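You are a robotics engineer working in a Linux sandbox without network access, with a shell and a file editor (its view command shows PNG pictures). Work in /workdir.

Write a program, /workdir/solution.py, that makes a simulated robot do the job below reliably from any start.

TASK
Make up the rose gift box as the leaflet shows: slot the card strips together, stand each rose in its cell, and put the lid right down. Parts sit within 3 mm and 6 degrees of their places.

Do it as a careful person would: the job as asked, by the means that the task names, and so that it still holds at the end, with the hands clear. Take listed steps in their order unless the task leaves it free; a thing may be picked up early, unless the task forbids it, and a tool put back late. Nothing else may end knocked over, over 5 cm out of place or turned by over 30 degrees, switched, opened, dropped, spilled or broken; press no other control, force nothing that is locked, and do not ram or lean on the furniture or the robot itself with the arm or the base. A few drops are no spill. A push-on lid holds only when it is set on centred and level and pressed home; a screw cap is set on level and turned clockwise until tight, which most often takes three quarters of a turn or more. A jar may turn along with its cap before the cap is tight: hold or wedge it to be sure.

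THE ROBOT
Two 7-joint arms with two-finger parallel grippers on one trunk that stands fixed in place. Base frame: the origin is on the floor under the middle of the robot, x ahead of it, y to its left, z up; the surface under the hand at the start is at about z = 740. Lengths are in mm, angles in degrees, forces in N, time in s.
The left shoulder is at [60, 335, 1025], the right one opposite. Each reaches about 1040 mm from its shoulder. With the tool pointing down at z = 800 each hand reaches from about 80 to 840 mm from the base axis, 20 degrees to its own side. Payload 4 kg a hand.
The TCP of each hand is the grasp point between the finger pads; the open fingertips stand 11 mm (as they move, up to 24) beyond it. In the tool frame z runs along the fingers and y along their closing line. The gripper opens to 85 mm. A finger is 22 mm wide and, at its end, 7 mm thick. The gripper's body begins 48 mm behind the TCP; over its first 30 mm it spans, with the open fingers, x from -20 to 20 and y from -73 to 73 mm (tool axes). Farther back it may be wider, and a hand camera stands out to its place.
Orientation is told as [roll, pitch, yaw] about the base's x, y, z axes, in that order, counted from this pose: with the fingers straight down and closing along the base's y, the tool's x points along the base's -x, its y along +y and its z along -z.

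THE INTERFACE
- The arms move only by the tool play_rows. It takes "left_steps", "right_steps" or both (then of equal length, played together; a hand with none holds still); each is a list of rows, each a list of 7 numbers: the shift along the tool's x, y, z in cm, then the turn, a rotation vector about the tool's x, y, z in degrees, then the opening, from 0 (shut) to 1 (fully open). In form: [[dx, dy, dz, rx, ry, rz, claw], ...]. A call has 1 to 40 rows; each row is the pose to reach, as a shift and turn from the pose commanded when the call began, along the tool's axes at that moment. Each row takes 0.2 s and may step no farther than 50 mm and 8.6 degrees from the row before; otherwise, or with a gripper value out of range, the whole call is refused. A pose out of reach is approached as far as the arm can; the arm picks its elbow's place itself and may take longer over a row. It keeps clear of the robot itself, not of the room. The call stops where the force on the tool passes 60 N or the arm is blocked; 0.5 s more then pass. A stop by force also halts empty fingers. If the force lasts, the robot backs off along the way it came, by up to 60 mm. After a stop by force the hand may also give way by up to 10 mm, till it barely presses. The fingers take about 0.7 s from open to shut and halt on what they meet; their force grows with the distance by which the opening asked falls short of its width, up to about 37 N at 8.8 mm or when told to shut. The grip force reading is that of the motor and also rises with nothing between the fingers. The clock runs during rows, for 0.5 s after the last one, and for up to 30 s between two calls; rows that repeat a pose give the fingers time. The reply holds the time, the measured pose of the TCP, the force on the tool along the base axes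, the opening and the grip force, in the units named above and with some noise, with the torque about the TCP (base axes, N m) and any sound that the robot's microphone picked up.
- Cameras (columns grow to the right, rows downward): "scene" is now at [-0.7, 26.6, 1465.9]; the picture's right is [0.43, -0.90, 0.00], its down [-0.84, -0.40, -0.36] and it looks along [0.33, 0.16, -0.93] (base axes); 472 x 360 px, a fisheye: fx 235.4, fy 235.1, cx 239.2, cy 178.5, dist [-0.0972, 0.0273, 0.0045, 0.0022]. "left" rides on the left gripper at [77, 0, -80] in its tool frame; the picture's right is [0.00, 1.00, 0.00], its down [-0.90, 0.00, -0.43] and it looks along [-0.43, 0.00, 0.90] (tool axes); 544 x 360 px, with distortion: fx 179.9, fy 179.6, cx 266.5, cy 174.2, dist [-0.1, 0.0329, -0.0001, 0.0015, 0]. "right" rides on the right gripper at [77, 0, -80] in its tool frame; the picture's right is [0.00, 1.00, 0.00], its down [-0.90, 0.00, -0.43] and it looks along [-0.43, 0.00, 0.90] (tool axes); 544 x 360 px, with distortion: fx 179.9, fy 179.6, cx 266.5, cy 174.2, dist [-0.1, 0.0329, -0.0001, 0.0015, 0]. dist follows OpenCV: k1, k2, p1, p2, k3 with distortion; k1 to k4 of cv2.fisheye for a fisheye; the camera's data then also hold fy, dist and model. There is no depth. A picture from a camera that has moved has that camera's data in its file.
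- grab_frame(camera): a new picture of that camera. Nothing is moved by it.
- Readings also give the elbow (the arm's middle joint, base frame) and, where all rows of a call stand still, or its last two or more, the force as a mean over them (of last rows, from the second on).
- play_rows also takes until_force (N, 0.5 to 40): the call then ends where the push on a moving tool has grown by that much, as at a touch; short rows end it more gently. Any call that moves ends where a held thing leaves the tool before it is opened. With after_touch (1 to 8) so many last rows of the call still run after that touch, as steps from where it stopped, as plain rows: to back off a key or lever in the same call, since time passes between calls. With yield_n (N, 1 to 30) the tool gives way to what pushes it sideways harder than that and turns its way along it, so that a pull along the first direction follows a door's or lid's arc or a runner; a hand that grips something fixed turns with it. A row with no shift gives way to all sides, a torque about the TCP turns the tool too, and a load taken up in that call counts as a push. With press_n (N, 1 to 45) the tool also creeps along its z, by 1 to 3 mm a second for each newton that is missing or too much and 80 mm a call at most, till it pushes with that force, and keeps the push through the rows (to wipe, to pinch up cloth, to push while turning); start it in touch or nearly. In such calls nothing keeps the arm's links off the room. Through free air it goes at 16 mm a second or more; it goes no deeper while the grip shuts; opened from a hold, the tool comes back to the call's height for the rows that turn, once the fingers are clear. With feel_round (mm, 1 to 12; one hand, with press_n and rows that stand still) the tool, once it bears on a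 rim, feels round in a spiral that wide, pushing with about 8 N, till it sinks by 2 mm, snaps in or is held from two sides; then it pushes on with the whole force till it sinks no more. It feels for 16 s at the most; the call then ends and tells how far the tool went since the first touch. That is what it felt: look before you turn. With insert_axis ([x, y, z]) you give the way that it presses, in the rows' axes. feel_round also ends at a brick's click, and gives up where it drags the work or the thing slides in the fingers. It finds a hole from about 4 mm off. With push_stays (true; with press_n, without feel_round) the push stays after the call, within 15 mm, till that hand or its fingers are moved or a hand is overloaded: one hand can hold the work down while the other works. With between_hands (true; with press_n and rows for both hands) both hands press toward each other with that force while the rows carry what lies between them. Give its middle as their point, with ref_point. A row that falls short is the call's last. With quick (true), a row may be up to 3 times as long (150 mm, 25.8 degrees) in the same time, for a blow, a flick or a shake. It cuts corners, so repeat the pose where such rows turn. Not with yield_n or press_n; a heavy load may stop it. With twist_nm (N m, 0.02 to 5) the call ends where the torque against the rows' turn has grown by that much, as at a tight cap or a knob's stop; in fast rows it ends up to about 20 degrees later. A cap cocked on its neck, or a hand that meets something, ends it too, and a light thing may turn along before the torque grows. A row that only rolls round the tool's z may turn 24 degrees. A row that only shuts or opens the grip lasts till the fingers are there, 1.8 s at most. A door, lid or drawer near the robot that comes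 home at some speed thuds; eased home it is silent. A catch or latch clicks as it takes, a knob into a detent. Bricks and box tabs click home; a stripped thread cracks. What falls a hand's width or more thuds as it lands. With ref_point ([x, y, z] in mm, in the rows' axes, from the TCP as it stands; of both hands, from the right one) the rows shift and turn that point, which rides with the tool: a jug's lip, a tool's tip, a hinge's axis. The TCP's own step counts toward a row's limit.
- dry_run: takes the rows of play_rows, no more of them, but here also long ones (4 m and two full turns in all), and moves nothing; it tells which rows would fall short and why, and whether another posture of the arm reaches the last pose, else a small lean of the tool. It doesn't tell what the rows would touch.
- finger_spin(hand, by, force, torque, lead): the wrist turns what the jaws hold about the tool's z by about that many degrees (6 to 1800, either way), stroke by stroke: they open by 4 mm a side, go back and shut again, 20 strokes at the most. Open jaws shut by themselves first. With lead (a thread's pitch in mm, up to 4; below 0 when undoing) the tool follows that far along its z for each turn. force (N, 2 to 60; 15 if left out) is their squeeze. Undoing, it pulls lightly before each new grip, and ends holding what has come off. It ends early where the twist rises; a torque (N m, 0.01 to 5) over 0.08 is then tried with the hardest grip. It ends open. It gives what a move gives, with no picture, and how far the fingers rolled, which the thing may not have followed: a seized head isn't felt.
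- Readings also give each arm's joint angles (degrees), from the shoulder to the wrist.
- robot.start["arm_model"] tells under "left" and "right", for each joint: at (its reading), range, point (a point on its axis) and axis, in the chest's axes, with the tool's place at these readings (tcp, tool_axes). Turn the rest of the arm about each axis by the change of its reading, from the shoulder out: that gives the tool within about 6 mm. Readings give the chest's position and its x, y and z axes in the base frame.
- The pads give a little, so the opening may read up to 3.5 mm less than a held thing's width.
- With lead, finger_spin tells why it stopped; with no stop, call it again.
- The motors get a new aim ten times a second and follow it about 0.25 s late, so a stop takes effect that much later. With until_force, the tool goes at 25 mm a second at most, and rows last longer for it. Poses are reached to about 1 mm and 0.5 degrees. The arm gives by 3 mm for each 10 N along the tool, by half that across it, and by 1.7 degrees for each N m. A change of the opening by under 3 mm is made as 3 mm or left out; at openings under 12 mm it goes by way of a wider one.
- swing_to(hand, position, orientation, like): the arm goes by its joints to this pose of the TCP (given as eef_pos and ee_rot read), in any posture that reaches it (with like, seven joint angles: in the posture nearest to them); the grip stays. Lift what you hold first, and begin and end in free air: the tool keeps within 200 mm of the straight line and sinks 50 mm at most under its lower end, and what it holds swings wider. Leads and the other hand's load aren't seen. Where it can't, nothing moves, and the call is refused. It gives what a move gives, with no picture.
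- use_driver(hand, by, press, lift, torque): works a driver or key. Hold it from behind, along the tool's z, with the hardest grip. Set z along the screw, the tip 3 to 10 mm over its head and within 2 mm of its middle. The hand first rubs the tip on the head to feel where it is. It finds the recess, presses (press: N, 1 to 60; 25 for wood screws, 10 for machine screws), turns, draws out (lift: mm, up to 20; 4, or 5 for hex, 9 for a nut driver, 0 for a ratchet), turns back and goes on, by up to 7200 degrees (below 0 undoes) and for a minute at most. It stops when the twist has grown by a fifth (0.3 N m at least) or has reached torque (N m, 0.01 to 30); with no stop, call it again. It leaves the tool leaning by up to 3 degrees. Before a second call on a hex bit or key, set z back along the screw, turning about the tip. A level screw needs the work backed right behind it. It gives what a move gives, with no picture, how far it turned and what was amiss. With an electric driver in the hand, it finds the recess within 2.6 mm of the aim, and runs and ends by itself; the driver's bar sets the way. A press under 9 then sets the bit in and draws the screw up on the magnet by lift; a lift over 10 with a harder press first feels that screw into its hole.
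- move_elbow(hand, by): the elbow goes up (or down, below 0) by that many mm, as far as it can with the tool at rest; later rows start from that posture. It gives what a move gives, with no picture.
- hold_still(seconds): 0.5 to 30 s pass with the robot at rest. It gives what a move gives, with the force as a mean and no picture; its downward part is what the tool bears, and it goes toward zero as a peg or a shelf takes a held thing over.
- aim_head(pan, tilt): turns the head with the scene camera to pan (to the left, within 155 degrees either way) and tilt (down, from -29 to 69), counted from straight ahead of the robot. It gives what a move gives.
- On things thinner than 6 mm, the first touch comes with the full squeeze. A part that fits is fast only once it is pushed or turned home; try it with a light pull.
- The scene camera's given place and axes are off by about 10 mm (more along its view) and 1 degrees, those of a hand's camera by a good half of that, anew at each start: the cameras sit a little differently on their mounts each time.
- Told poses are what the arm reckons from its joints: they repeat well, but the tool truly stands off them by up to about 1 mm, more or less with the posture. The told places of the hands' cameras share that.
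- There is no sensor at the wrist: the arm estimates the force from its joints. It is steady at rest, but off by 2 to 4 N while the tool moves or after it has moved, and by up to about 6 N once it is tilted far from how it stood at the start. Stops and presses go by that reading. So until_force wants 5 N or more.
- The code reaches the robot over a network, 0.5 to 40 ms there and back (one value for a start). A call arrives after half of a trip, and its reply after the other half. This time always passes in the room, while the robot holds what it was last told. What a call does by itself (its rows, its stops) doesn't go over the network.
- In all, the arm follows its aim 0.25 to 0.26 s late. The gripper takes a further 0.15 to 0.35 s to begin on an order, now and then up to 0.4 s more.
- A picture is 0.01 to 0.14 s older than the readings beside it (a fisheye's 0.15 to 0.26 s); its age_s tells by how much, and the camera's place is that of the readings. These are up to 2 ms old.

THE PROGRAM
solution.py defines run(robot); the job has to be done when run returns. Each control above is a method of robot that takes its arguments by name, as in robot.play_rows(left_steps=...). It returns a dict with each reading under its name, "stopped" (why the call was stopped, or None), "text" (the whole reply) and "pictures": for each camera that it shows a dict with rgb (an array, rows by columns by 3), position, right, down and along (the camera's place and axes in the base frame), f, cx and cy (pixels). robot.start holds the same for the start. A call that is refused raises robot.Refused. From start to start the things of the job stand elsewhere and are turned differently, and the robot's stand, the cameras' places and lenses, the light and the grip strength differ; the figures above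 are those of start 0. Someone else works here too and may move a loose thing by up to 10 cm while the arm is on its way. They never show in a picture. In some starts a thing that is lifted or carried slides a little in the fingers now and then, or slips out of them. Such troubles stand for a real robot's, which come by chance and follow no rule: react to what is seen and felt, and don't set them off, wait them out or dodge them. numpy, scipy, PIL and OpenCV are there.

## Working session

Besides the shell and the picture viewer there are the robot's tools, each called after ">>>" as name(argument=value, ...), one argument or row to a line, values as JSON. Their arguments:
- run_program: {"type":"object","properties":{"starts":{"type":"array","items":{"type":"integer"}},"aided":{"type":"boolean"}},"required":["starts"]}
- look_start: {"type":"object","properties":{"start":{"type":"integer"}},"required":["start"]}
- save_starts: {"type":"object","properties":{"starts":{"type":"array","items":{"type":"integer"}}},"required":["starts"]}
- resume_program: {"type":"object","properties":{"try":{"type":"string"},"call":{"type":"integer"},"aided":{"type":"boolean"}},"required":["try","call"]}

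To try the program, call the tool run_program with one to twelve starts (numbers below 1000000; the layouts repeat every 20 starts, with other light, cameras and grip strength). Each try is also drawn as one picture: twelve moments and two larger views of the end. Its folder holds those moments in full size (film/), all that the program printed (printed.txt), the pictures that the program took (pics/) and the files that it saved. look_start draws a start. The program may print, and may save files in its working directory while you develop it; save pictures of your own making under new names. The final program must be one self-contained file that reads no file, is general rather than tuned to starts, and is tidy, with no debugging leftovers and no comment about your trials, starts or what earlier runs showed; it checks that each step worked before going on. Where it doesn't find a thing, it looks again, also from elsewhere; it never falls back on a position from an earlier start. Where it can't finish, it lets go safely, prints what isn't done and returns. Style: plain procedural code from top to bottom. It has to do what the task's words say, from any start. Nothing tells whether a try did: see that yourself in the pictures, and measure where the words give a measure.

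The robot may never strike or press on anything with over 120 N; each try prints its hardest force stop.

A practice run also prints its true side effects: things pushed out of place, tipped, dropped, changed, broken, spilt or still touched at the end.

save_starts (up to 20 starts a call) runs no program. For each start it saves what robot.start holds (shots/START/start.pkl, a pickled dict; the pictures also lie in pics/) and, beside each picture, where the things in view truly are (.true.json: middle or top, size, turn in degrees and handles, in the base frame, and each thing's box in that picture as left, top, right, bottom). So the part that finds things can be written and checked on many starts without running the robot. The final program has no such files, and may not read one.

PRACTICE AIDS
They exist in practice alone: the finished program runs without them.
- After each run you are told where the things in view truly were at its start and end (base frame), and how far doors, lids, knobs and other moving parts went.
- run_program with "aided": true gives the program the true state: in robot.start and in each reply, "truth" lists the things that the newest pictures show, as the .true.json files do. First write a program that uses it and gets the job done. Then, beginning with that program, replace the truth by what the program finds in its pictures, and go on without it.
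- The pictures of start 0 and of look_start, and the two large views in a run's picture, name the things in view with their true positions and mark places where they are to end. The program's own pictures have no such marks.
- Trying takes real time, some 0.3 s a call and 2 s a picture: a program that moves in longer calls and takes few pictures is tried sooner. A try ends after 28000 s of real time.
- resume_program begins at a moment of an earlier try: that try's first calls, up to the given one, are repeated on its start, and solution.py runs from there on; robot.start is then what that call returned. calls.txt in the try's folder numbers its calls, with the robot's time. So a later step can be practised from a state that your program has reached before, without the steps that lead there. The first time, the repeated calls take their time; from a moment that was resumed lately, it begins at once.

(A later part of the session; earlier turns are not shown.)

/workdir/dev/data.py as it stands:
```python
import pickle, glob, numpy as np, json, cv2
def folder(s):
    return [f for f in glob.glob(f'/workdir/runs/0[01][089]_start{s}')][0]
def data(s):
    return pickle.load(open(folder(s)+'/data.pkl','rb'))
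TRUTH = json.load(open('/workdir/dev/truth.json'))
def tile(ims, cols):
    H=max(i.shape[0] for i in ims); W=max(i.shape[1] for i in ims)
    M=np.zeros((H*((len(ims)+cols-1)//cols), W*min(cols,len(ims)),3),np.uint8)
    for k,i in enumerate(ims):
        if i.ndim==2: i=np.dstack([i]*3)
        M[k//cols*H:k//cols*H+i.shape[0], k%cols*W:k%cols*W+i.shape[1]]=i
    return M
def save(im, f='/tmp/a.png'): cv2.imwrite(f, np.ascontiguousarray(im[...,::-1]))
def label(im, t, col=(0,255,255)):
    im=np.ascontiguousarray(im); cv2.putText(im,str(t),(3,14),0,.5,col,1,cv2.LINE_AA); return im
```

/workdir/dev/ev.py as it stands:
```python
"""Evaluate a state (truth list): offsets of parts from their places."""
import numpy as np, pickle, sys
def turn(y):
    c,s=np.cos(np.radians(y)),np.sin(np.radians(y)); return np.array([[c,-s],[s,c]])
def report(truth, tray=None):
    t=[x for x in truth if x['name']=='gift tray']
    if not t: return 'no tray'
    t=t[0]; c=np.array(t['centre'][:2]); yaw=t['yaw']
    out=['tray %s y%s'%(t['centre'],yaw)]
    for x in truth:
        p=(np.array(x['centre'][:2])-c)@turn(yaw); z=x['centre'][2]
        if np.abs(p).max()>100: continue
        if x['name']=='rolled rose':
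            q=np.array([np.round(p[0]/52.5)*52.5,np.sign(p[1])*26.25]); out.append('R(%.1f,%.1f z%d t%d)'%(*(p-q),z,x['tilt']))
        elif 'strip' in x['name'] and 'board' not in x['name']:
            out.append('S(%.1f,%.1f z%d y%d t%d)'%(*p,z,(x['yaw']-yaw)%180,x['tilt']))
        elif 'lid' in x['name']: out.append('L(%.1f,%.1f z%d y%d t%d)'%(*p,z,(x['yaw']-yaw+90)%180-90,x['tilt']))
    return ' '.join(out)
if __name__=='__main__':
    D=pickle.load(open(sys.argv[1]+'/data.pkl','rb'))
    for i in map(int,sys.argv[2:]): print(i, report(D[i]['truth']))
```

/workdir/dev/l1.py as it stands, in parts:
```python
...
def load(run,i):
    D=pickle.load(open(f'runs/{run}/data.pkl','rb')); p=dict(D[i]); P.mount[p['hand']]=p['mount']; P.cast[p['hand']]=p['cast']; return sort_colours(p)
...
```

>>> run_program(
  starts=[0,1,3,4,5,6,7,8],
  aided=true,
)

```text
start 0: the program ran to its end; ended at 145 s after 90 calls; force stops 0; side effects: gift cross0 is still touched; picture: runs/013_start0/film.png
truly, at the start (base frame, mm): gift tray middle [587.0, 79.0, 755.0], turned 54.0 degrees; long card strip middle [529.0, 383.0, 757.0], turned -98.0 degrees; short card strip middle [489.0, 388.0, 757.0], turned -98.0 degrees; short card strip middle [450.0, 393.0, 757.0], turned -98.0 degrees; rolled rose middle [684.0, -165.0, 774.0], turned -16.0 degrees; rolled rose middle [508.0, -145.0, 774.0], turned -88.0 degrees; rolled rose middle [602.0, -189.0, 774.0], turned -179.0 degrees; rolled rose middle [499.0, -309.0, 774.0], turned 21.0 degrees; rolled rose middle [601.0, -278.0, 774.0], turned -122.0 degrees; rolled rose middle [530.0, -210.0, 774.0], turned -90.0 degrees; clear lid middle [687.0, 295.0, 786.0], turned 105.0 degrees; card strip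 board middle [559.0, 379.0, 747.0], turned -98.0 degrees; gift rose board middle [580.0, -210.0, 747.0], turned -90.0 degrees
truly, at the end (base frame, mm): gift tray middle [585.0, 77.0, 755.0], turned 54.0 degrees; long card strip middle [585.0, 78.0, 757.0], turned -126.0 degrees; short card strip middle [571.0, 57.0, 792.0], turned -36.0 degrees; short card strip middle [450.0, 393.0, 757.0], turned -98.0 degrees; rolled rose middle [684.0, -165.0, 774.0], turned -16.0 degrees; rolled rose middle [508.0, -145.0, 774.0], turned -88.0 degrees; rolled rose middle [602.0, -189.0, 774.0], turned -179.0 degrees; rolled rose middle [499.0, -309.0, 774.0], turned 21.0 degrees; rolled rose middle [601.0, -278.0, 774.0], turned -122.0 degrees; rolled rose middle [530.0, -210.0, 774.0], turned -90.0 degrees; clear lid middle [687.0, 295.0, 786.0], turned 105.0 degrees; gift rose board middle [580.0, -210.0, 747.0], turned -90.0 degrees; card strip board middle [559.0, 379.0, 747.0], turned -98.0 degrees; gift box leaflet middle [912.0, 113.0, 873.0], turned -99.0 degrees; satin petal box middle [460.0, -605.0, 755.0], turned -91.0 degrees; hair clip box middle [560.0, -605.0, 756.0], turned -90.0 degrees
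not done: a card strip doesn't go into its slots

start 1: the program ran to its end; ended at 600 s after 393 calls; force stops 0; side effects: none; picture: runs/013_start1/film.png
truly, at the start (base frame, mm): gift tray middle [648.0, 108.0, 755.0], turned 61.0 degrees; long card strip middle [566.0, 391.0, 757.0], turned -94.0 degrees; short card strip middle [527.0, 394.0, 757.0], turned -94.0 degrees; short card strip middle [487.0, 396.0, 757.0], turned -94.0 degrees; rolled rose middle [830.0, -67.0, 763.0], turned -62.0 degrees; rolled rose middle [586.0, -77.0, 774.0], turned 54.0 degrees; rolled rose middle [666.0, -180.0, 774.0], turned -88.0 degrees; rolled rose middle [553.0, -297.0, 774.0], turned 21.0 degrees; rolled rose middle [664.0, -363.0, 760.0], turned 110.0 degrees; rolled rose middle [581.0, -206.0, 774.0], turned -53.0 degrees; clear lid middle [710.0, 358.0, 789.0], turned 16.0 degrees; gift rose board middle [616.0, -182.0, 747.0], turned -88.0 degrees; card strip board middle [596.0, 389.0, 747.0], turned -94.0 degrees
truly, at the end (base frame, mm): gift tray middle [650.0, 109.0, 755.0], turned 61.0 degrees; long card strip middle [650.0, 109.0, 757.0], turned -119.0 degrees; short card strip middle [663.0, 131.0, 757.0], turned -30.0 degrees; short card strip middle [638.0, 86.0, 757.0], turned -30.0 degrees; rolled rose middle [699.0, 142.0, 764.0], turned 13.0 degrees; rolled rose middle [627.0, 122.0, 764.0], turned 69.0 degrees; rolled rose middle [647.0, 50.0, 764.0], turned -52.0 degrees; rolled rose middle [652.0, 168.0, 764.0], turned 59.0 degrees; rolled rose middle [673.0, 96.0, 764.0], turned 151.0 degrees; rolled rose middle [602.0, 76.0, 764.0], turned -16.0 degrees; clear lid middle [651.0, 109.0, 779.0], turned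 -119.0 degrees; card strip board middle [596.0, 389.0, 747.0], turned -94.0 degrees; satin petal box middle [510.0, -605.0, 755.0], turned -91.0 degrees; gift rose board middle [616.0, -182.0, 747.0], turned -88.0 degrees; hair clip box middle [610.0, -605.0, 756.0], turned -90.0 degrees
done

start 3: the program ran to its end; ended at 67 s after 41 calls; force stops 0; side effects: none; picture: runs/013_start3/film.png
truly, at the start (base frame, mm): gift tray middle [611.0, 81.0, 755.0], turned 120.0 degrees; long card strip middle [490.0, 382.0, 757.0], turned -69.0 degrees; short card strip middle [452.0, 368.0, 757.0], turned -69.0 degrees; short card strip middle [415.0, 354.0, 757.0], turned -69.0 degrees; rolled rose middle [703.0, -161.0, 760.0], turned 128.0 degrees; rolled rose middle [523.0, -139.0, 774.0], turned 128.0 degrees; rolled rose middle [561.0, -223.0, 774.0], turned 5.0 degrees; rolled rose middle [499.0, -426.0, 760.0], turned 105.0 degrees; rolled rose middle [685.0, -287.0, 761.0], turned 159.0 degrees; rolled rose middle [493.0, -229.0, 774.0], turned -97.0 degrees; clear lid middle [645.0, 300.0, 784.0], turned 21.0 degrees; gift rose board middle [543.0, -236.0, 747.0], turned -97.0 degrees; card strip board middle [518.0, 393.0, 747.0], turned -69.0 degrees; gift box leaflet middle [877.0, 9.0, 873.0], turned -85.0 degrees
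truly, at the end (base frame, mm): gift tray middle [611.0, 81.0, 755.0], turned 120.0 degrees; long card strip middle [614.0, 75.0, 770.0], turned -61.0 degrees; short card strip middle [452.0, 368.0, 757.0], turned -69.0 degrees; short card strip middle [414.0, 354.0, 757.0], turned -69.0 degrees; rolled rose middle [703.0, -161.0, 760.0], turned 128.0 degrees; rolled rose middle [523.0, -139.0, 774.0], turned 128.0 degrees; rolled rose middle [561.0, -223.0, 774.0], turned 5.0 degrees; rolled rose middle [499.0, -426.0, 760.0], turned 105.0 degrees; rolled rose middle [685.0, -287.0, 761.0], turned 159.0 degrees; rolled rose middle [493.0, -229.0, 774.0], turned -97.0 degrees; clear lid middle [645.0, 300.0, 784.0], turned 21.0 degrees; gift box leaflet middle [877.0, 9.0, 873.0], turned -85.0 degrees; gift rose board middle [543.0, -236.0, 747.0], turned -97.0 degrees; card strip board middle [517.0, 393.0, 747.0], turned -69.0 degrees; satin petal box middle [410.0, -605.0, 755.0], turned -91.0 degrees; hair clip box middle [510.0, -605.0, 756.0], turned -90.0 degrees
not done: a card strip has slipped out of the hand

start 4: the program ran to its end; ended at 109 s after 64 calls; force stops 0; side effects: none; picture: runs/013_start4/film.png
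truly, at the start (base frame, mm): gift tray middle [663.0, 151.0, 755.0], turned -58.0 degrees; long card strip middle [545.0, 446.0, 757.0], turned -109.0 degrees; short card strip middle [508.0, 459.0, 757.0], turned -109.0 degrees; short card strip middle [470.0, 471.0, 757.0], turned -109.0 degrees; rolled rose middle [740.0, -76.0, 760.0], turned 70.0 degrees; rolled rose middle [602.0, 4.0, 760.0], turned 175.0 degrees; rolled rose middle [620.0, -130.0, 774.0], turned -92.0 degrees; rolled rose middle [565.0, -317.0, 760.0], turned -48.0 degrees; rolled rose middle [769.0, -177.0, 760.0], turned 61.0 degrees; rolled rose middle [520.0, -127.0, 774.0], turned -92.0 degrees; clear lid middle [715.0, 432.0, 785.0], turned -96.0 degrees; gift rose board middle [570.0, -129.0, 747.0], turned -92.0 degrees; card strip board middle [574.0, 436.0, 747.0], turned -109.0 degrees
truly, at the end (base frame, mm): gift tray middle [663.0, 151.0, 755.0], turned -58.0 degrees; long card strip middle [545.0, 446.0, 757.0], turned -109.0 degrees; short card strip middle [507.0, 459.0, 757.0], turned -109.0 degrees; short card strip middle [469.0, 472.0, 757.0], turned -109.0 degrees; rolled rose middle [740.0, -76.0, 760.0], turned 70.0 degrees; rolled rose middle [602.0, 4.0, 760.0], turned 175.0 degrees; rolled rose middle [620.0, -130.0, 774.0], turned -92.0 degrees; rolled rose middle [565.0, -317.0, 760.0], turned -48.0 degrees; rolled rose middle [769.0, -177.0, 760.0], turned 61.0 degrees; rolled rose middle [520.0, -127.0, 774.0], turned -92.0 degrees; clear lid middle [714.0, 432.0, 785.0], turned -96.0 degrees; gift box leaflet middle [942.0, 105.0, 873.0], turned -86.0 degrees; gift rose board middle [570.0, -129.0, 747.0], turned -92.0 degrees; card strip board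 middle [573.0, 436.0, 747.0], turned -109.0 degrees; satin petal box middle [460.0, -555.0, 755.0], turned -91.0 degrees; hair clip box middle [560.0, -555.0, 756.0], turned -90.0 degrees
not done: a card strip has slipped out of the hand

start 5: the program ran to its end; ended at 625 s after 424 calls; force stops 0; side effects: none; picture: runs/013_start5/film.png
truly, at the start (base frame, mm): gift tray middle [485.0, -56.0, 755.0], turned -179.0 degrees; long card strip middle [375.0, 234.0, 757.0], turned -82.0 degrees; short card strip middle [335.0, 228.0, 757.0], turned -82.0 degrees; short card strip middle [295.0, 222.0, 757.0], turned -82.0 degrees; rolled rose middle [463.0, -134.0, 761.0], turned 158.0 degrees; rolled rose middle [347.0, -147.0, 760.0], turned -69.0 degrees; rolled rose middle [483.0, -355.0, 774.0], turned 110.0 degrees; rolled rose middle [374.0, -412.0, 774.0], turned 52.0 degrees; rolled rose middle [560.0, -448.0, 760.0], turned -172.0 degrees; rolled rose middle [390.0, -333.0, 774.0], turned -83.0 degrees; clear lid middle [534.0, 208.0, 789.0], turned 160.0 degrees; gift rose board middle [440.0, -327.0, 747.0], turned -83.0 degrees; card strip board middle [404.0, 238.0, 747.0], turned -82.0 degrees; gift box leaflet middle [758.0, -41.0, 873.0], turned -91.0 degrees
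truly, at the end (base frame, mm): gift tray middle [484.0, -57.0, 755.0], turned -179.0 degrees; long card strip middle [483.0, -57.0, 757.0], turned -179.0 degrees; short card strip middle [457.0, -57.0, 757.0], turned -90.0 degrees; short card strip middle [509.0, -57.0, 757.0], turned -89.0 degrees; rolled rose middle [536.0, -82.0, 764.0], turned 158.0 degrees; rolled rose middle [484.0, -83.0, 764.0], turned 18.0 degrees; rolled rose middle [431.0, -83.0, 764.0], turned 104.0 degrees; rolled rose middle [536.0, -28.0, 764.0], turned 47.0 degrees; rolled rose middle [483.0, -30.0, 764.0], turned 131.0 degrees; rolled rose middle [431.0, -30.0, 764.0], turned -91.0 degrees; clear lid middle [485.0, -58.0, 779.0], turned 1.0 degrees; gift rose board middle [440.0, -327.0, 747.0], turned -83.0 degrees; card strip board middle [402.0, 238.0, 747.0], turned -82.0 degrees; hair clip box middle [410.0, -705.0, 756.0], turned -90.0 degrees; satin petal box middle [310.0, -705.0, 755.0], turned -91.0 degrees; shipping label middle [515.0, -750.0, 815.0], turned -90.0 degrees
done

start 6: the program ran to its end; ended at 527 s after 356 calls; force stops 0; side effects: none; picture: runs/013_start6/film.png
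truly, at the start (base frame, mm): gift tray middle [472.0, 60.0, 755.0], turned -116.0 degrees; long card strip middle [391.0, 334.0, 757.0], turned -80.0 degrees; short card strip middle [352.0, 327.0, 757.0], turned -80.0 degrees; short card strip middle [312.0, 321.0, 757.0], turned -80.0 degrees; rolled rose middle [528.0, -153.0, 774.0], turned -127.0 degrees; rolled rose middle [379.0, -171.0, 774.0], turned 39.0 degrees; rolled rose middle [469.0, -286.0, 774.0], turned 76.0 degrees; rolled rose middle [340.0, -432.0, 760.0], turned -45.0 degrees; rolled rose middle [523.0, -423.0, 760.0], turned -143.0 degrees; rolled rose middle [378.0, -239.0, 774.0], turned -107.0 degrees; clear lid middle [521.0, 375.0, 789.0], turned 67.0 degrees; gift rose board middle [405.0, -250.0, 747.0], turned -89.0 degrees; card strip board middle [421.0, 339.0, 747.0], turned -80.0 degrees; gift box leaflet middle [757.0, 8.0, 873.0], turned -86.0 degrees
truly, at the end (base frame, mm): gift tray middle [473.0, 59.0, 755.0], turned -116.0 degrees; long card strip middle [472.0, 59.0, 757.0], turned -116.0 degrees; short card strip middle [461.0, 35.0, 757.0], turned -26.0 degrees; short card strip middle [484.0, 82.0, 757.0], turned -26.0 degrees; rolled rose middle [518.0, 96.0, 764.0], turned -93.0 degrees; rolled rose middle [495.0, 48.0, 764.0], turned 65.0 degrees; rolled rose middle [470.0, 118.0, 764.0], turned 124.0 degrees; rolled rose middle [471.0, 1.0, 764.0], turned 38.0 degrees; rolled rose middle [448.0, 71.0, 764.0], turned -77.0 degrees; rolled rose middle [425.0, 23.0, 764.0], turned -71.0 degrees; clear lid middle [473.0, 59.0, 779.0], turned 64.0 degrees; card strip board middle [420.0, 339.0, 747.0], turned -80.0 degrees; gift rose board middle [405.0, -250.0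, 747.0], turned -89.0 degrees; hair clip box middle [410.0, -655.0, 756.0], turned -90.0 degrees; satin petal box middle [310.0, -655.0, 755.0], turned -91.0 degrees; shipping label middle [515.0, -700.0, 815.0], turned -90.0 degrees
done

start 7: the program ran to its end; ended at 529 s after 340 calls; force stops 0; side effects: none; picture: runs/013_start7/film.png
truly, at the start (base frame, mm): gift tray middle [607.0, 109.0, 755.0], turned 101.0 degrees; long card strip middle [522.0, 369.0, 757.0], turned -88.0 degrees; short card strip middle [482.0, 367.0, 757.0], turned -88.0 degrees; short card strip middle [442.0, 366.0, 757.0], turned -88.0 degrees; rolled rose middle [593.0, -77.0, 761.0], turned -70.0 degrees; rolled rose middle [489.0, -148.0, 774.0], turned 150.0 degrees; rolled rose middle [619.0, -254.0, 774.0], turned -61.0 degrees; rolled rose middle [487.0, -358.0, 760.0], turned -78.0 degrees; rolled rose middle [687.0, -313.0, 774.0], turned 72.0 degrees; rolled rose middle [568.0, -186.0, 774.0], turned 176.0 degrees; clear lid middle [697.0, 331.0, 786.0], turned -65.0 degrees; card strip board middle [552.0, 370.0, 747.0], turned -88.0 degrees; gift rose board middle [580.0, -210.0, 747.0], turned -90.0 degrees; gift box leaflet middle [903.0, 135.0, 873.0], turned -87.0 degrees
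truly, at the end (base frame, mm): gift tray middle [607.0, 109.0, 755.0], turned 101.0 degrees; long card strip middle [608.0, 108.0, 757.0], turned -79.0 degrees; short card strip middle [602.0, 134.0, 757.0], turned 11.0 degrees; short card strip middle [613.0, 83.0, 757.0], turned 11.0 degrees; rolled rose middle [591.0, 52.0, 764.0], turned -7.0 degrees; rolled rose middle [581.0, 104.0, 764.0], turned -145.0 degrees; rolled rose middle [570.0, 155.0, 764.0], turned 22.0 degrees; rolled rose middle [642.0, 62.0, 764.0], turned 14.0 degrees; rolled rose middle [633.0, 114.0, 764.0], turned 161.0 degrees; rolled rose middle [622.0, 165.0, 764.0], turned -109.0 degrees; clear lid middle [608.0, 109.0, 779.0], turned -79.0 degrees; card strip board middle [552.0, 370.0, 747.0], turned -88.0 degrees; satin petal box middle [460.0, -605.0, 755.0], turned -91.0 degrees; gift rose board middle [580.0, -210.0, 747.0], turned -90.0 degrees; hair clip box middle [560.0, -605.0, 756.0], turned -90.0 degrees; shipping label middle [665.0, -650.0, 815.0], turned -90.0 degrees
done

start 8: the program ran to its end; ended at 112 s after 76 calls; force stops 0; side effects: gift long is still touched; picture: runs/013_start8/film.png
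truly, at the start (base frame, mm): gift tray middle [555.0, 11.0, 755.0], turned -168.0 degrees; long card strip middle [438.0, 292.0, 757.0], turned -105.0 degrees; short card strip middle [400.0, 303.0, 757.0], turned -105.0 degrees; short card strip middle [361.0, 313.0, 757.0], turned -105.0 degrees; rolled rose middle [633.0, -223.0, 761.0], turned 82.0 degrees; rolled rose middle [437.0, -165.0, 774.0], turned -93.0 degrees; rolled rose middle [531.0, -224.0, 774.0], turned -106.0 degrees; rolled rose middle [398.0, -427.0, 760.0], turned -177.0 degrees; rolled rose middle [565.0, -317.0, 774.0], turned -156.0 degrees; rolled rose middle [433.0, -241.0, 774.0], turned -93.0 degrees; clear lid middle [604.0, 309.0, 788.0], turned 10.0 degrees; card strip board middle [467.0, 285.0, 747.0], turned -105.0 degrees; gift rose board middle [483.0, -244.0, 747.0], turned -93.0 degrees; gift box leaflet middle [868.0, -4.0, 873.0], turned -85.0 degrees
truly, at the end (base frame, mm): gift tray middle [559.0, 11.0, 755.0], turned -169.0 degrees; long card strip middle [556.0, 10.0, 793.0], turned -169.0 degrees; short card strip middle [400.0, 303.0, 757.0], turned -105.0 degrees; short card strip middle [361.0, 313.0, 757.0], turned -105.0 degrees; rolled rose middle [633.0, -223.0, 761.0], turned 82.0 degrees; rolled rose middle [437.0, -165.0, 774.0], turned -93.0 degrees; rolled rose middle [531.0, -224.0, 774.0], turned -106.0 degrees; rolled rose middle [398.0, -427.0, 760.0], turned -177.0 degrees; rolled rose middle [565.0, -317.0, 774.0], turned -156.0 degrees; rolled rose middle [433.0, -241.0, 774.0], turned -93.0 degrees; clear lid middle [604.0, 309.0, 788.0], turned 10.0 degrees; gift rose board middle [483.0, -244.0, 747.0], turned -93.0 degrees; gift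 box leaflet middle [868.0, -4.0, 873.0], turned -85.0 degrees; card strip board middle [467.0, 284.0, 747.0], turned -105.0 degrees; satin petal box middle [360.0, -655.0, 755.0], turned -91.0 degrees; hair clip box middle [460.0, -655.0, 756.0], turned -90.0 degrees
not done: a card strip doesn't go into its slots
```

```bash
cd /workdir; for s in 0 8; do echo "#### $s"; sed -n '/== slot_strip/,$p' runs/013_start$s/log.txt | cut -c1-215 | grep -v spot_tray | sed 's/stopped in row/row/; s/(left hand): //' | head -$([ $s = 0 ] && echo 62 || echo 38); done
```

```text
#### 0
== slot_strip 155.0 0 0 t 40.3 calls 20
      21 l [500.0, 330.0, 1030.0, 0.0, 0.0, 90.0] e [-0.5, -0.1, -0.6, 0.2, -0.1, 0.2] F [-1.3, 0.6, -1.9] w 85.3 
    pic 7 call 22
   spot_strip -> [530.5, 380.5, 81.0]
      23 l [532.7, 394.3, 880.0, 0.0, 0.0, 81.0] e [0.0, -0.0, 0.1, 0.1, 0.2, 0.0] F [0.6, -0.4, -0.8] w 30.4 
      24 l [532.7, 394.3, 835.0, 0.0, 0.0, 81.0] e [-0.1, -0.1, 0.2, 0.0, 0.1, 0.1] F [-0.5, 1.7, -1.0] w 30.4 
    pic 8 call 25
   strip_end -> -75.4
   strip_end -> 73.6
   fit_strip -> [529.7, 382.8, 82.1]
      26 l [530.8, 390.7, 805.0, 0.0, 0.0, 82.1] e [0.1, 0.3, -0.5, -0.1, 0.1, 0.0] F [0.8, 0.9, 1.2] w 20.3 
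      27 l [530.8, 390.7, 783.0, 0.0, 0.0, 82.1] e [-0.0, -0.2, 0.0, -0.1, 0.1, 0.0] F [0.1, -0.2, -0.3] w 20.3 
      28 l [530.8, 390.7, 783.0, 0.0, 0.0, 82.1] e [-0.2, -0.3, -0.1, 0.0, 0.1, 0.0] F [-0.4, -0.2, -0.8] w 2.3  H:long car[8, 1, 26] y180 t0
      29 l [530.8, 390.7, 803.0, 0.0, 0.0, 82.1] e [0.1, 0.4, 0.6, -0.1, 0.1, 0.0] F [1.8, 1.6, -2.1] w 2.3  H:long car[8, 0, 26] y180 t0
      30 l [530.8, 390.7, 866.0, 0.0, 0.0, 82.1] e [-0.3, -0.1, 0.5, -0.1, 0.1, 0.0] F [-1.4, 0.4, -2.5] w 2.3  H:long car[8, 0, 26] y180 t0
      31 l [584.3, 72.3, 866.0, 0.0, 0.0, 54.4] e [-0.5, -0.7, 0.1, -0.2, 0.0, -0.1] F [-0.8, 1.8, -1.0] w 2.3  H:long car[8, 0, 26] y180 t0
    pic 9 call 32 long card[579.0, 65.0, 840.0] y-126.0 t0
   track_tray -> [588.2, 77.9, 54.3]
   fit_tray -> [588.2, 77.9, 54.3]
   strip_end -> -84.8
      33 l [592.4, 83.8, 828.0, 0.0, 0.0, 54.3] e [-0.0, 0.0, 0.7, -0.2, 0.0, 0.1] F [-0.5, 1.1, -0.7] w 2.3  H:gift tra[7, 2, 74] y360 t0
      34 l [592.4, 83.8, 813.0, 0.0, 0.0, 54.3] e [-0.0, 0.1, -0.4, -0.1, 0.0, 0.1] F [0.4, 1.5, -0.5] w 2.3  H:gift tra[7, 2, 58] y360 t0
      35 l [592.4, 83.8, 782.0, 0.0, 0.0, 54.3] e [-0.1, -0.2, 1.0, -0.2, 0.1, 0.1] F [-1.2, 0.1, 2.8] w 2.3  H:gift tra[7, 0, 28] y360 t0
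      36 l [592.4, 83.8, 782.0, 0.0, 0.0, 54.3] e [-0.0, -0.3, 0.0, -0.2, 0.1, 0.1] F [-0.1, -0.3, 1.7] w 13.9 
      37 l [592.4, 83.8, 808.0, 0.0, 0.0, 54.3] e [-0.0, -0.1, 0.0, -0.2, 0.1, 0.1] F [-0.1, -0.4, -2.1] w 13.9 
== slot_strip 102.0 -26.2 90 t 64.9 calls 37
      38 l [592.4, 83.8, 950.0, 0.0, 0.0, 54.3] e [-0.9, -0.1, 0.6, -0.2, 0.1, 0.1] F [0.2, 0.5, -2.2] w 13.9 
      39 l [500.0, 330.0, 1030.0, 0.0, 0.0, 90.0] e [-0.4, 0.1, 0.3, -0.1, 0.1, 0.1] F [0.1, -0.2, 1.3] w 13.9 
    pic 10 call 40
   spot_strip -> [491.5, 386.5, 81.0]
      41 l [497.4, 424.0, 880.0, 0.0, 0.0, 81.0] e [-0.1, -0.2, -0.4, 0.1, 0.2, -0.1] F [-0.6, 0.0, 0.1] w 29.9 
      42 l [497.4, 424.0, 835.0, 0.0, 0.0, 81.0] e [-0.1, 0.4, -0.3, 0.1, 0.1, -0.1] F [-0.1, -0.1, 1.3] w 29.9 
    pic 11 call 43
   strip_end -> -50.1
   strip_end -> 50.6
   fit_strip -> [489.8, 387.6, 82.1]
      44 l [494.2, 419.3, 805.0, 0.0, 0.0, 82.1] e [-0.7, -0.2, -0.2, 0.1, 0.0, -0.1] F [0.9, 0.1, 0.4] w 20.0 
      45 l [494.2, 419.3, 783.0, 0.0, 0.0, 82.1] e [-0.3, 0.2, -0.5, 0.1, 0.1, -0.1] F [0.8, -0.4, 1.4] w 20.0 
      46 l [494.2, 419.3, 783.0, 0.0, 0.0, 82.1] e [-0.3, 0.2, -0.6, 0.1, 0.0, -0.1] F [0.6, -0.6, 1.4] w 2.3  H:short ca[32, 0, 25] y180 t0
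      47 l [494.2, 419.3, 803.0, 0.0, 0.0, 82.1] e [0.2, 0.1, 0.1, 0.1, 0.0, -0.1] F [2.1, 0.4, -2.5] w 2.3  H:short ca[32, 0, 26] y180 t0
      48 l [494.2, 419.3, 866.0, 0.0, 0.0, 82.1] e [-0.5, -0.0, 0.5, 0.1, 0.1, -0.1] F [0.9, 0.7, -2.1] w 2.3  H:short ca[32, 0, 26] y180 t0
      49 l [593.8, 73.8, 866.0, 0.0, 0.0, 144.3] e [-0.3, -0.3, -0.2, 0.3, 0.2, -0.1] F [-0.1, 1.2, -1.3] w 2.3  H:short ca[31, 0, 26] y180 t0
    pic 12 call 50 short car[619.0, 55.0, 840.0] y-36.0 t0
   track_tray -> [588.8, 77.1, 54.3]
   fit_tray -> [588.8, 77.1, 54.3]
   strip_end -> -83.4
      51 l [547.1, 74.7, 828.0, 0.0, 0.0, 144.3] e [-0.5, 0.1, 0.3, 0.0, 0.1, -0.2] F [0.6, 1.5, -0.6] w 2.3  H:short ca[31, 0, 28] y180 t3
      52 l [547.1, 74.7, 813.0, 0.0, 0.0, 144.3] e [-0.6, -0.1, -0.1, -0.1, 0.0, -0.2] F [-0.1, 0.2, 1.2] w 2.3  H:short ca[32, 0, 28] y180 t3
      53 l [547.1, 74.7, 782.0, 0.0, 0.0, 144.3] e [0.7, -0.1, 3.8, -0.1, 0.8, -0.3] F [-1.8, 2.4, 7.3] w 2.3  H:gift tra[31, -26, 31] y271 t0
      54 l [547.1, 74.7, 818.0, 0.0, 0.0, 144.3] e [0.1, 0.6, -0.1, -0.1, 0.0, -0.2] F [-0.6, 1.9, -0.4] w 2.3  H:short ca[32, 0, 28] y180 t3
      55 l [547.1, 74.7, 866.0, 0.0, 0.0, 144.3] e [-0.4, -0.1, 0.4, -0.1, 0.0, -0.2] F [0.4, 0.9, -1.0] w 2.3  H:short ca[31, 0, 27] y180 t3
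      56 l [594.4, 73.0, 866.0, 0.0, 0.0, 144.3] e [0.2, 0.4, 0.3, -0.1, 0.1, -0.2] F [-1.2, 2.1, 0.9] w 2.3  H:short ca[31, 0, 27] y180 t3
    pic 13 call 57 short car[620.0, 55.0, 839.0] y-36.0 t3
   track_tray -> [588.2, 77.0, 54.1]
   fit_tray -> [588.2, 77.0, 54.1]
   strip_end -> -83.6
      58 l [546.5, 74.9, 828.0, 0.0, 0.0, 144.1] e [-0.2, -0.2, 0.4, -0.1, 0.1, 0.0] F [-0.7, 0.9, -0.2] w 2.3  H:short ca[32, 0, 27] y180 t3
      59 l [546.5, 74.9, 813.0, 0.0, 0.0, 144.1] e [-0.3, 0.4, 0.2, -0.1, 0.0, 0.0] F [0.9, 0.5, 1.5] w 2.3  H:short ca[32, 0, 27] y180 t3
      60 l [546.5, 74.9, 782.0, 0.0, 0.0, 144.1] e [0.7, 0.3, 3.4, -0.1, 0.8, 0.0] F [-3.1, 1.5, 6.6] w 2.3  H:gift tra[32, -25, 31] y270 t0
      61 l [546.5, 74.9, 818.0, 0.0, 0.0, 144.1] e [-0.4, -0.1, 0.1, -0.1, 0.0, 0.0] F [0.8, -1.3, -1.4] w 2.3  H:short ca[31, -1, 27] y180 t2
      62 l [546.5, 74.9, 866.0, 0.0, 0.0, 144.1] e [-0.4, 0.4, 0.4, -0.1, 0.1, 0.0] F [0.2, 0.2, -1.0] w 2.3  H:short ca[32, 0, 27] y180 t2
      63 l [593.9, 73.0, 866.0, 0.0, 0.0, 144.1] e [0.1, -0.1, 0.1, -0.1, 0.0, 0.0] F [-1.4, -0.5, -0.5] w 2.3  H:short ca[32, -1, 27] y180 t2
#### 8
== slot_strip 155.0 0 0 t 38.9 calls 20
      21 l [500.0, 330.0, 1030.0, 0.0, 0.0, 90.0] e [-0.3, -0.7, -0.9, 0.2, -0.2, 0.2] F [-0.6, 0.9, -1.5] w 85.1 
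    pic 7 call 22
   spot_strip -> [440.5, 292.0, 75.0]
      23 l [444.1, 305.5, 880.0, 0.0, 0.0, 75.0] e [-0.5, -0.2, 0.3, 0.2, 0.1, -0.1] F [1.8, 1.0, -1.1] w 30.4 
      24 l [444.1, 305.5, 835.0, 0.0, 0.0, 75.0] e [-0.2, -0.2, -0.1, 0.2, 0.2, 0.0] F [1.3, 0.6, -0.9] w 30.4 
    pic 8 call 25
   strip_end -> -76.9
   strip_end -> 76.8
   fit_strip -> [439.2, 292.9, 74.6]
      26 l [441.3, 300.7, 805.0, 0.0, 0.0, 74.6] e [-0.4, 0.0, -0.1, -0.1, 0.1, -0.1] F [0.7, 1.4, -0.4] w 20.5 
      27 l [441.3, 300.7, 783.0, 0.0, 0.0, 74.6] e [-0.2, 0.4, -0.2, 0.0, 0.1, -0.1] F [0.8, -0.2, 0.8] w 20.5 
      28 l [441.3, 300.7, 783.0, 0.0, 0.0, 74.6] e [-0.4, 0.5, -0.2, 0.0, 0.1, -0.1] F [0.2, -0.1, 1.0] w 2.4  H:long car[10, 0, 26] y180 t0
      29 l [441.3, 300.7, 803.0, 0.0, 0.0, 74.6] e [-0.1, 0.0, 0.0, -0.1, 0.1, -0.1] F [0.7, 0.7, -1.3] w 2.4  H:long car[9, 0, 26] y180 t0
      30 l [441.3, 300.7, 866.0, 0.0, 0.0, 74.6] e [0.1, -0.1, 0.1, -0.1, 0.2, -0.1] F [0.5, 1.8, -0.7] w 2.4  H:long car[9, 0, 26] y180 t0
      31 l [548.9, 9.5, 866.0, 0.0, 0.0, 11.5] e [-0.1, -0.5, 0.4, -0.2, -0.3, -0.1] F [0.6, -0.3, -1.2] w 2.4  H:long car[9, 0, 26] y180 t0
    pic 9 call 32 long card[540.0, 7.0, 840.0] y-169.0 t0
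   track_tray -> [555.9, 10.9, 11.5]
   fit_tray -> [555.9, 10.9, 11.5]
   strip_end -> -85.2
      33 l [563.4, 12.4, 828.0, 0.0, 0.0, 11.5] e [0.2, 0.2, -0.3, -0.1, 0.1, -0.1] F [-0.4, 0.9, -0.1] w 2.4  H:gift tra[9, 0, 73] y181 t0
      34 l [563.4, 12.4, 813.0, 0.0, 0.0, 11.5] e [-0.3, 0.1, 0.3, -0.1, 0.2, -0.1] F [1.7, 1.4, 0.0] w 2.4  H:gift tra[8, 0, 58] y181 t0
      35 l [563.4, 12.4, 782.0, 0.0, 0.0, 11.5] e [0.6, -0.0, 3.4, -0.1, 0.5, -0.1] F [0.8, 0.7, 4.4] w 2.4  H:gift tra[9, 0, 30] y180 t0
      36 l [563.4, 12.4, 818.0, 0.0, 0.0, 11.5] e [-0.1, -0.1, 0.1, -0.1, 0.1, -0.1] F [1.6, -0.9, -1.8] w 2.4  H:gift tra[9, 1, 63] y180 t0
      37 l [563.4, 12.4, 866.0, 0.0, 0.0, 11.5] e [-0.3, 0.4, -0.4, -0.1, 0.2, 0.0] F [1.5, 0.7, -1.3] w 2.4  H:long car[9, 0, 29] y180 t0
      38 l [549.1, 9.5, 866.0, 0.0, 0.0, 11.5] e [-0.2, 0.2, -0.2, -0.1, 0.2, 0.0] F [1.8, 0.1, -0.4] w 2.4  H:long car[9, 0, 29] y180 t0
    pic 10 call 39 long card[540.0, 8.0, 837.0] y-169.0 t0
   track_tray -> [554.6, 10.2, 11.5]
   fit_tray -> [554.6, 10.2, 11.5]
   strip_end -> -85.2
      40 l [562.2, 11.7, 828.0, 0.0, 0.0, 11.5] e [-0.4, 0.3, 0.2, -0.1, 0.1, 0.0] F [0.8, 0.8, -0.6] w 2.4  H:gift tra[8, 1, 73] y180 t0
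      41 l [562.2, 11.7, 813.0, 0.0, 0.0, 11.5] e [-0.2, 0.2, -0.1, -0.1, 0.1, -0.1] F [1.7, 0.7, 0.4] w 2.4  H:gift tra[8, 1, 58] y180 t0
      42 l [562.2, 11.7, 782.0, 0.0, 0.0, 11.5] e [0.6, -0.0, 13.5, -0.1, 0.3, -0.1] F [0.9, 1.8, 1.4] w 2.4 MISS J [18, 57, -29, 70, 28, 60, 118] row 14 the force on the tool changed by as m
      43 l [562.2, 11.7, 782.0, 0.0, 0.0, 11.5] e [0.1, -0.1, 13.5, -0.1, 0.2, -0.1] F [-0.1, 1.3, 2.3] w 2.4 MISS J [18, 56, -29, 70, 28, 60, 118] row 4 the force on the tool changed by as m
      44 l [562.2, 11.7, 818.0, 0.0, 0.0, 11.5] e [-0.9, 0.1, -0.6, 0.2, -0.5, -0.1] F [1.0, 1.1, -0.8] w 2.4  H:gift tra[9, 0, 62] y180 t0
      45 l [562.2, 11.7, 866.0, 0.0, 0.0, 11.5] e [-0.4, 0.1, 0.5, 0.2, -0.5, 0.0] F [1.1, 1.7, -2.1] w 2.4  H:long car[10, 0, 25] y180 t9
      46 l [547.8, 8.8, 866.0, 0.0, 0.0, 11.5] e [-0.9, -0.1, -0.3, 0.2, -0.5, -0.1] F [0.8, 0.5, -0.8] w 2.4  H:long car[10, 0, 26] y180 t9
    pic 11 call 47 long card[537.0, 7.0, 840.0] y-169.0 t9
```

```bash
cd /workdir && for s in 3 4; do echo "#### $s"; sed -n '/== slot_strip/,$p' runs/013_start$s/log.txt | cut -c1-235 | grep -v spot_tray | sed 's/stopped in row/row/; s/(left hand): //' | head -32; done; grep -h 'left the tool' runs/013*/log.txt | wc -l;  grep -c 'left the tool' runs/013*/log.txt
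```

```text
#### 3
== slot_strip 155.0 0 0 t 42.2 calls 21
      22 l [500.0, 330.0, 1030.0, 0.0, 0.0, 90.0] e [0.2, -0.3, 0.0, 0.1, 0.0, 0.0] F [1.4, -0.5, 0.0] w 85.2 
    pic 7 call 23
   spot_strip -> [490.0, 382.0, 111.0]
      24 l [485.0, 395.1, 880.0, 0.0, 0.0, 111.0] e [-0.3, -0.2, -0.1, -0.1, 0.3, 0.1] F [1.1, 1.1, 1.2] w 29.4 
      25 l [485.0, 395.1, 835.0, 0.0, 0.0, 111.0] e [-0.4, -0.3, 0.0, -0.1, 0.2, 0.0] F [2.3, 1.0, -0.8] w 29.4 
    pic 8 call 26
   strip_end -> -76.9
   strip_end -> 76.3
   fit_strip -> [488.9, 382.2, 110.4]
      27 l [486.1, 389.7, 805.0, 0.0, 0.0, 110.4] e [-0.4, 0.3, -0.3, -0.1, 0.2, 0.1] F [2.6, -0.1, -0.2] w 19.5 
      28 l [486.1, 389.7, 783.0, 0.0, 0.0, 110.4] e [-0.5, 0.1, 0.0, -0.1, 0.2, 0.1] F [0.8, -0.1, 0.1] w 19.5 
      29 l [486.1, 389.7, 783.0, 0.0, 0.0, 110.4] e [-0.2, 0.2, 0.1, -0.1, 0.3, 0.2] F [2.1, 0.3, 0.8] w 2.5  H:long car[8, 0, 26] y180 t1
      30 l [486.1, 389.7, 803.0, 0.0, 0.0, 110.4] e [0.1, 0.1, 0.3, -0.1, 0.2, 0.1] F [1.5, 0.4, -1.1] w 2.5  H:long car[8, 0, 26] y180 t0
      31 l [486.1, 389.7, 866.0, 0.0, 0.0, 110.4] e [-0.5, -0.6, 0.4, 0.0, 0.3, 0.1] F [2.4, 1.3, 0.2] w 2.5  H:long car[9, 0, 26] y180 t0
      32 l [614.6, 74.8, 866.0, 0.0, 0.0, 119.4] e [-0.3, -0.4, 0.1, -0.2, 0.3, -0.1] F [2.4, 0.7, 1.3] w 2.5  H:long car[8, 0, 26] y180 t0
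    pic 9 call 33 long card[618.0, 67.0, 840.0] y-61.0 t0
   track_tray -> [611.1, 80.9, -60.6]
   fit_tray -> [611.1, 80.9, -60.6]
   strip_end -> -85.3
      34 l [607.3, 87.8, 828.0, 0.0, 0.0, 119.4] e [0.1, 0.4, 0.2, -0.1, 0.1, -0.1] F [3.0, 0.6, 0.2] w 0.0 MISS J [22, 51, -4, 69, 4, 60, 35] row 2 the held thing left the tool; the comman
      35 l [607.3, 87.8, 813.0, 0.0, 0.0, 119.4] e [0.2, 0.2, -0.1, -0.1, 0.0, -0.1] F [2.2, 2.6, -0.3] w 0.0 
      36 l [607.3, 87.8, 782.0, 0.0, 0.0, 119.4] e [0.4, -0.2, 25.0, -0.1, 0.1, -0.1] F [3.0, 0.7, 1.4] w 0.0 MISS J [22, 52, -4, 70, 4, 58, 34] row 8 the force on the tool changed by as much
      37 l [607.3, 87.8, 782.0, 0.0, 0.0, 119.4] e [0.7, -0.3, 24.9, -0.3, 0.4, -0.1] F [2.0, 0.4, 2.0] w 0.0 MISS J [22, 52, -4, 70, 4, 57, 34] row 5 the force on the tool changed by as much
      38 l [607.3, 87.8, 818.0, 0.0, 0.0, 119.4] e [-0.8, -0.2, -0.9, 0.3, -0.7, -0.1] F [2.8, 1.2, 0.9] w 0.0 
      39 l [607.3, 87.8, 866.0, 0.0, 0.0, 119.4] e [0.0, -0.4, 0.3, 0.3, -0.6, -0.1] F [2.4, 1.0, 0.6] w 0.0 
      40 l [614.5, 74.9, 866.0, 0.0, 0.0, 119.4] e [-0.1, -1.0, -0.8, 0.3, -0.7, -0.1] F [1.6, 1.1, -0.7] w 0.0 
    pic 10 call 41
   track_tray -> [611.3, 80.5, -60.7]
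   fit_tray -> [611.3, 80.5, -60.7]
end {'left': [1.3, 2.8, 8.9, -0.5, -0.4, 1.1], 'right': [0.0, 0.0, 0.0, 0.0, 0.0, 0.0]} {'tray': [611.3, 80.5, -60.7]} calls 41 pics 11
#### 4
== slot_strip 155.0 0 0 t 94.3 calls 52
      53 l [500.0, 330.0, 1030.0, 0.0, 0.0, 90.0] e [0.4, -0.1, -0.8, 0.1, 0.0, 0.2] F [-0.6, 0.9, 1.4] w 85.1 
    pic 21 call 54
   spot_strip -> [547.0, 445.0, 72.0]
      55 l [551.3, 458.3, 880.0, 0.0, 0.0, 72.0] e [-0.1, -0.1, -0.4, -0.2, 0.2, -0.3] F [1.0, 0.3, 0.5] w 29.6 
      56 l [551.3, 458.3, 835.0, 0.0, 0.0, 72.0] e [0.1, -0.1, -0.1, -0.2, 0.0, -0.2] F [2.5, 0.1, 0.9] w 29.6 
    pic 22 call 57
   strip_end -> -77.5
   strip_end -> 76.4
   fit_strip -> [545.4, 445.5, 71.0]
      58 l [548.0, 453.1, 805.0, 0.0, 0.0, 71.0] e [0.2, 0.1, -0.4, 0.2, 0.0, -0.1] F [0.7, 2.1, 0.9] w 19.6 
      59 l [548.0, 453.1, 783.0, 0.0, 0.0, 71.0] e [-0.3, -0.4, -0.7, 0.2, 0.0, -0.1] F [0.4, 3.1, -0.9] w 19.6 
      60 l [548.0, 453.1, 783.0, 0.0, 0.0, 71.0] e [0.0, 0.3, 0.4, 0.2, 0.0, 0.0] F [1.6, 2.0, -0.5] w 2.5  H:long car[8, 0, 26] y180 t0
      61 l [548.0, 453.1, 803.0, 0.0, 0.0, 71.0] e [-0.3, -0.6, -0.3, 0.2, 0.0, -0.1] F [1.1, 2.0, -1.3] w 1.5  H:long car[7, 0, 46] y180 t1
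      62 l [548.0, 453.1, 866.0, 0.0, 0.0, 71.0] e [0.4, 0.5, -47.1, 0.1, -0.1, -0.2] F [-0.1, 1.1, 0.3] w 0.0 MISS J [-22, 42, -13, 92, 12, 48, 114] row 1 the held thing left the tool; the comman
      63 l [666.9, 143.8, 866.0, 0.0, 0.0, 122.2] e [-0.0, -0.2, -0.0, -0.1, 0.1, -0.1] F [0.9, 0.5, 1.2] w 0.0 
    pic 23 call 64
   track_tray -> [662.9, 150.0, -57.8]
   fit_tray -> [662.9, 150.0, -57.8]
end {'left': [2.7, -0.1, 10.7, -0.1, 0.5, 0.0], 'right': [0.0, 0.0, 0.0, 0.0, 0.0, 0.0]} {'tray': [662.9, 150.0, -57.8]} calls 64 pics 24
2
runs/013_start0/log.txt:0
runs/013_start1/log.txt:0
runs/013_start3/log.txt:1
runs/013_start4/log.txt:1
runs/013_start5/log.txt:0
runs/013_start6/log.txt:0
runs/013_start7/log.txt:0
runs/013_start8/log.txt:0
```

```bash
cd /workdir && python3 -c "
import pickle,sys
sys.path.insert(0,'dev')
from data import *
D=pickle.load(open('runs/013_start8/data.pkl','rb')); E=pickle.load(open('runs/013_start3/data.pkl','rb'))
z=lambda p,t: label(cv2.resize(p['rgb'][60:290,130:410].copy(),None,fx=2.8,fy=2.8,interpolation=cv2.INTER_CUBIC),t)
save(tile([z(D[2],'8:2'),z(D[5],'8:5'),z(D[11],'8:11'),z(E[10],'3:10')],2))
import ev
for i in (8,9,10,11,12): print(ev.report(D[i]['truth']))
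print(ev.report(E[10]['truth']), E[10]['truth'][1])
"
```

```text
tray [555.0, 11.0, 755.0] y-168.0
tray [555.0, 11.0, 755.0] y-168.0 S(15.5,0.8 z840 y179 t0)
tray [554.0, 11.0, 755.0] y-169.0 S(14.3,0.3 z837 y0 t0)
tray [553.0, 10.0, 755.0] y-169.0 S(16.3,-0.1 z840 y0 t9)
tray [553.0, 10.0, 755.0] y-169.0 S(17.3,-0.3 z841 y0 t10)
tray [611.0, 81.0, 755.0] y120.0 S(-6.7,0.4 z770 y179 t10) {'name': 'long card strip', 'centre': [614.0, 75.0, 770.0], 'size': [155.0, 2.0, 26.0], 'yaw': -61.0, 'tilt': 10, 'foot_top_z': [744.0, 797.0]}
```

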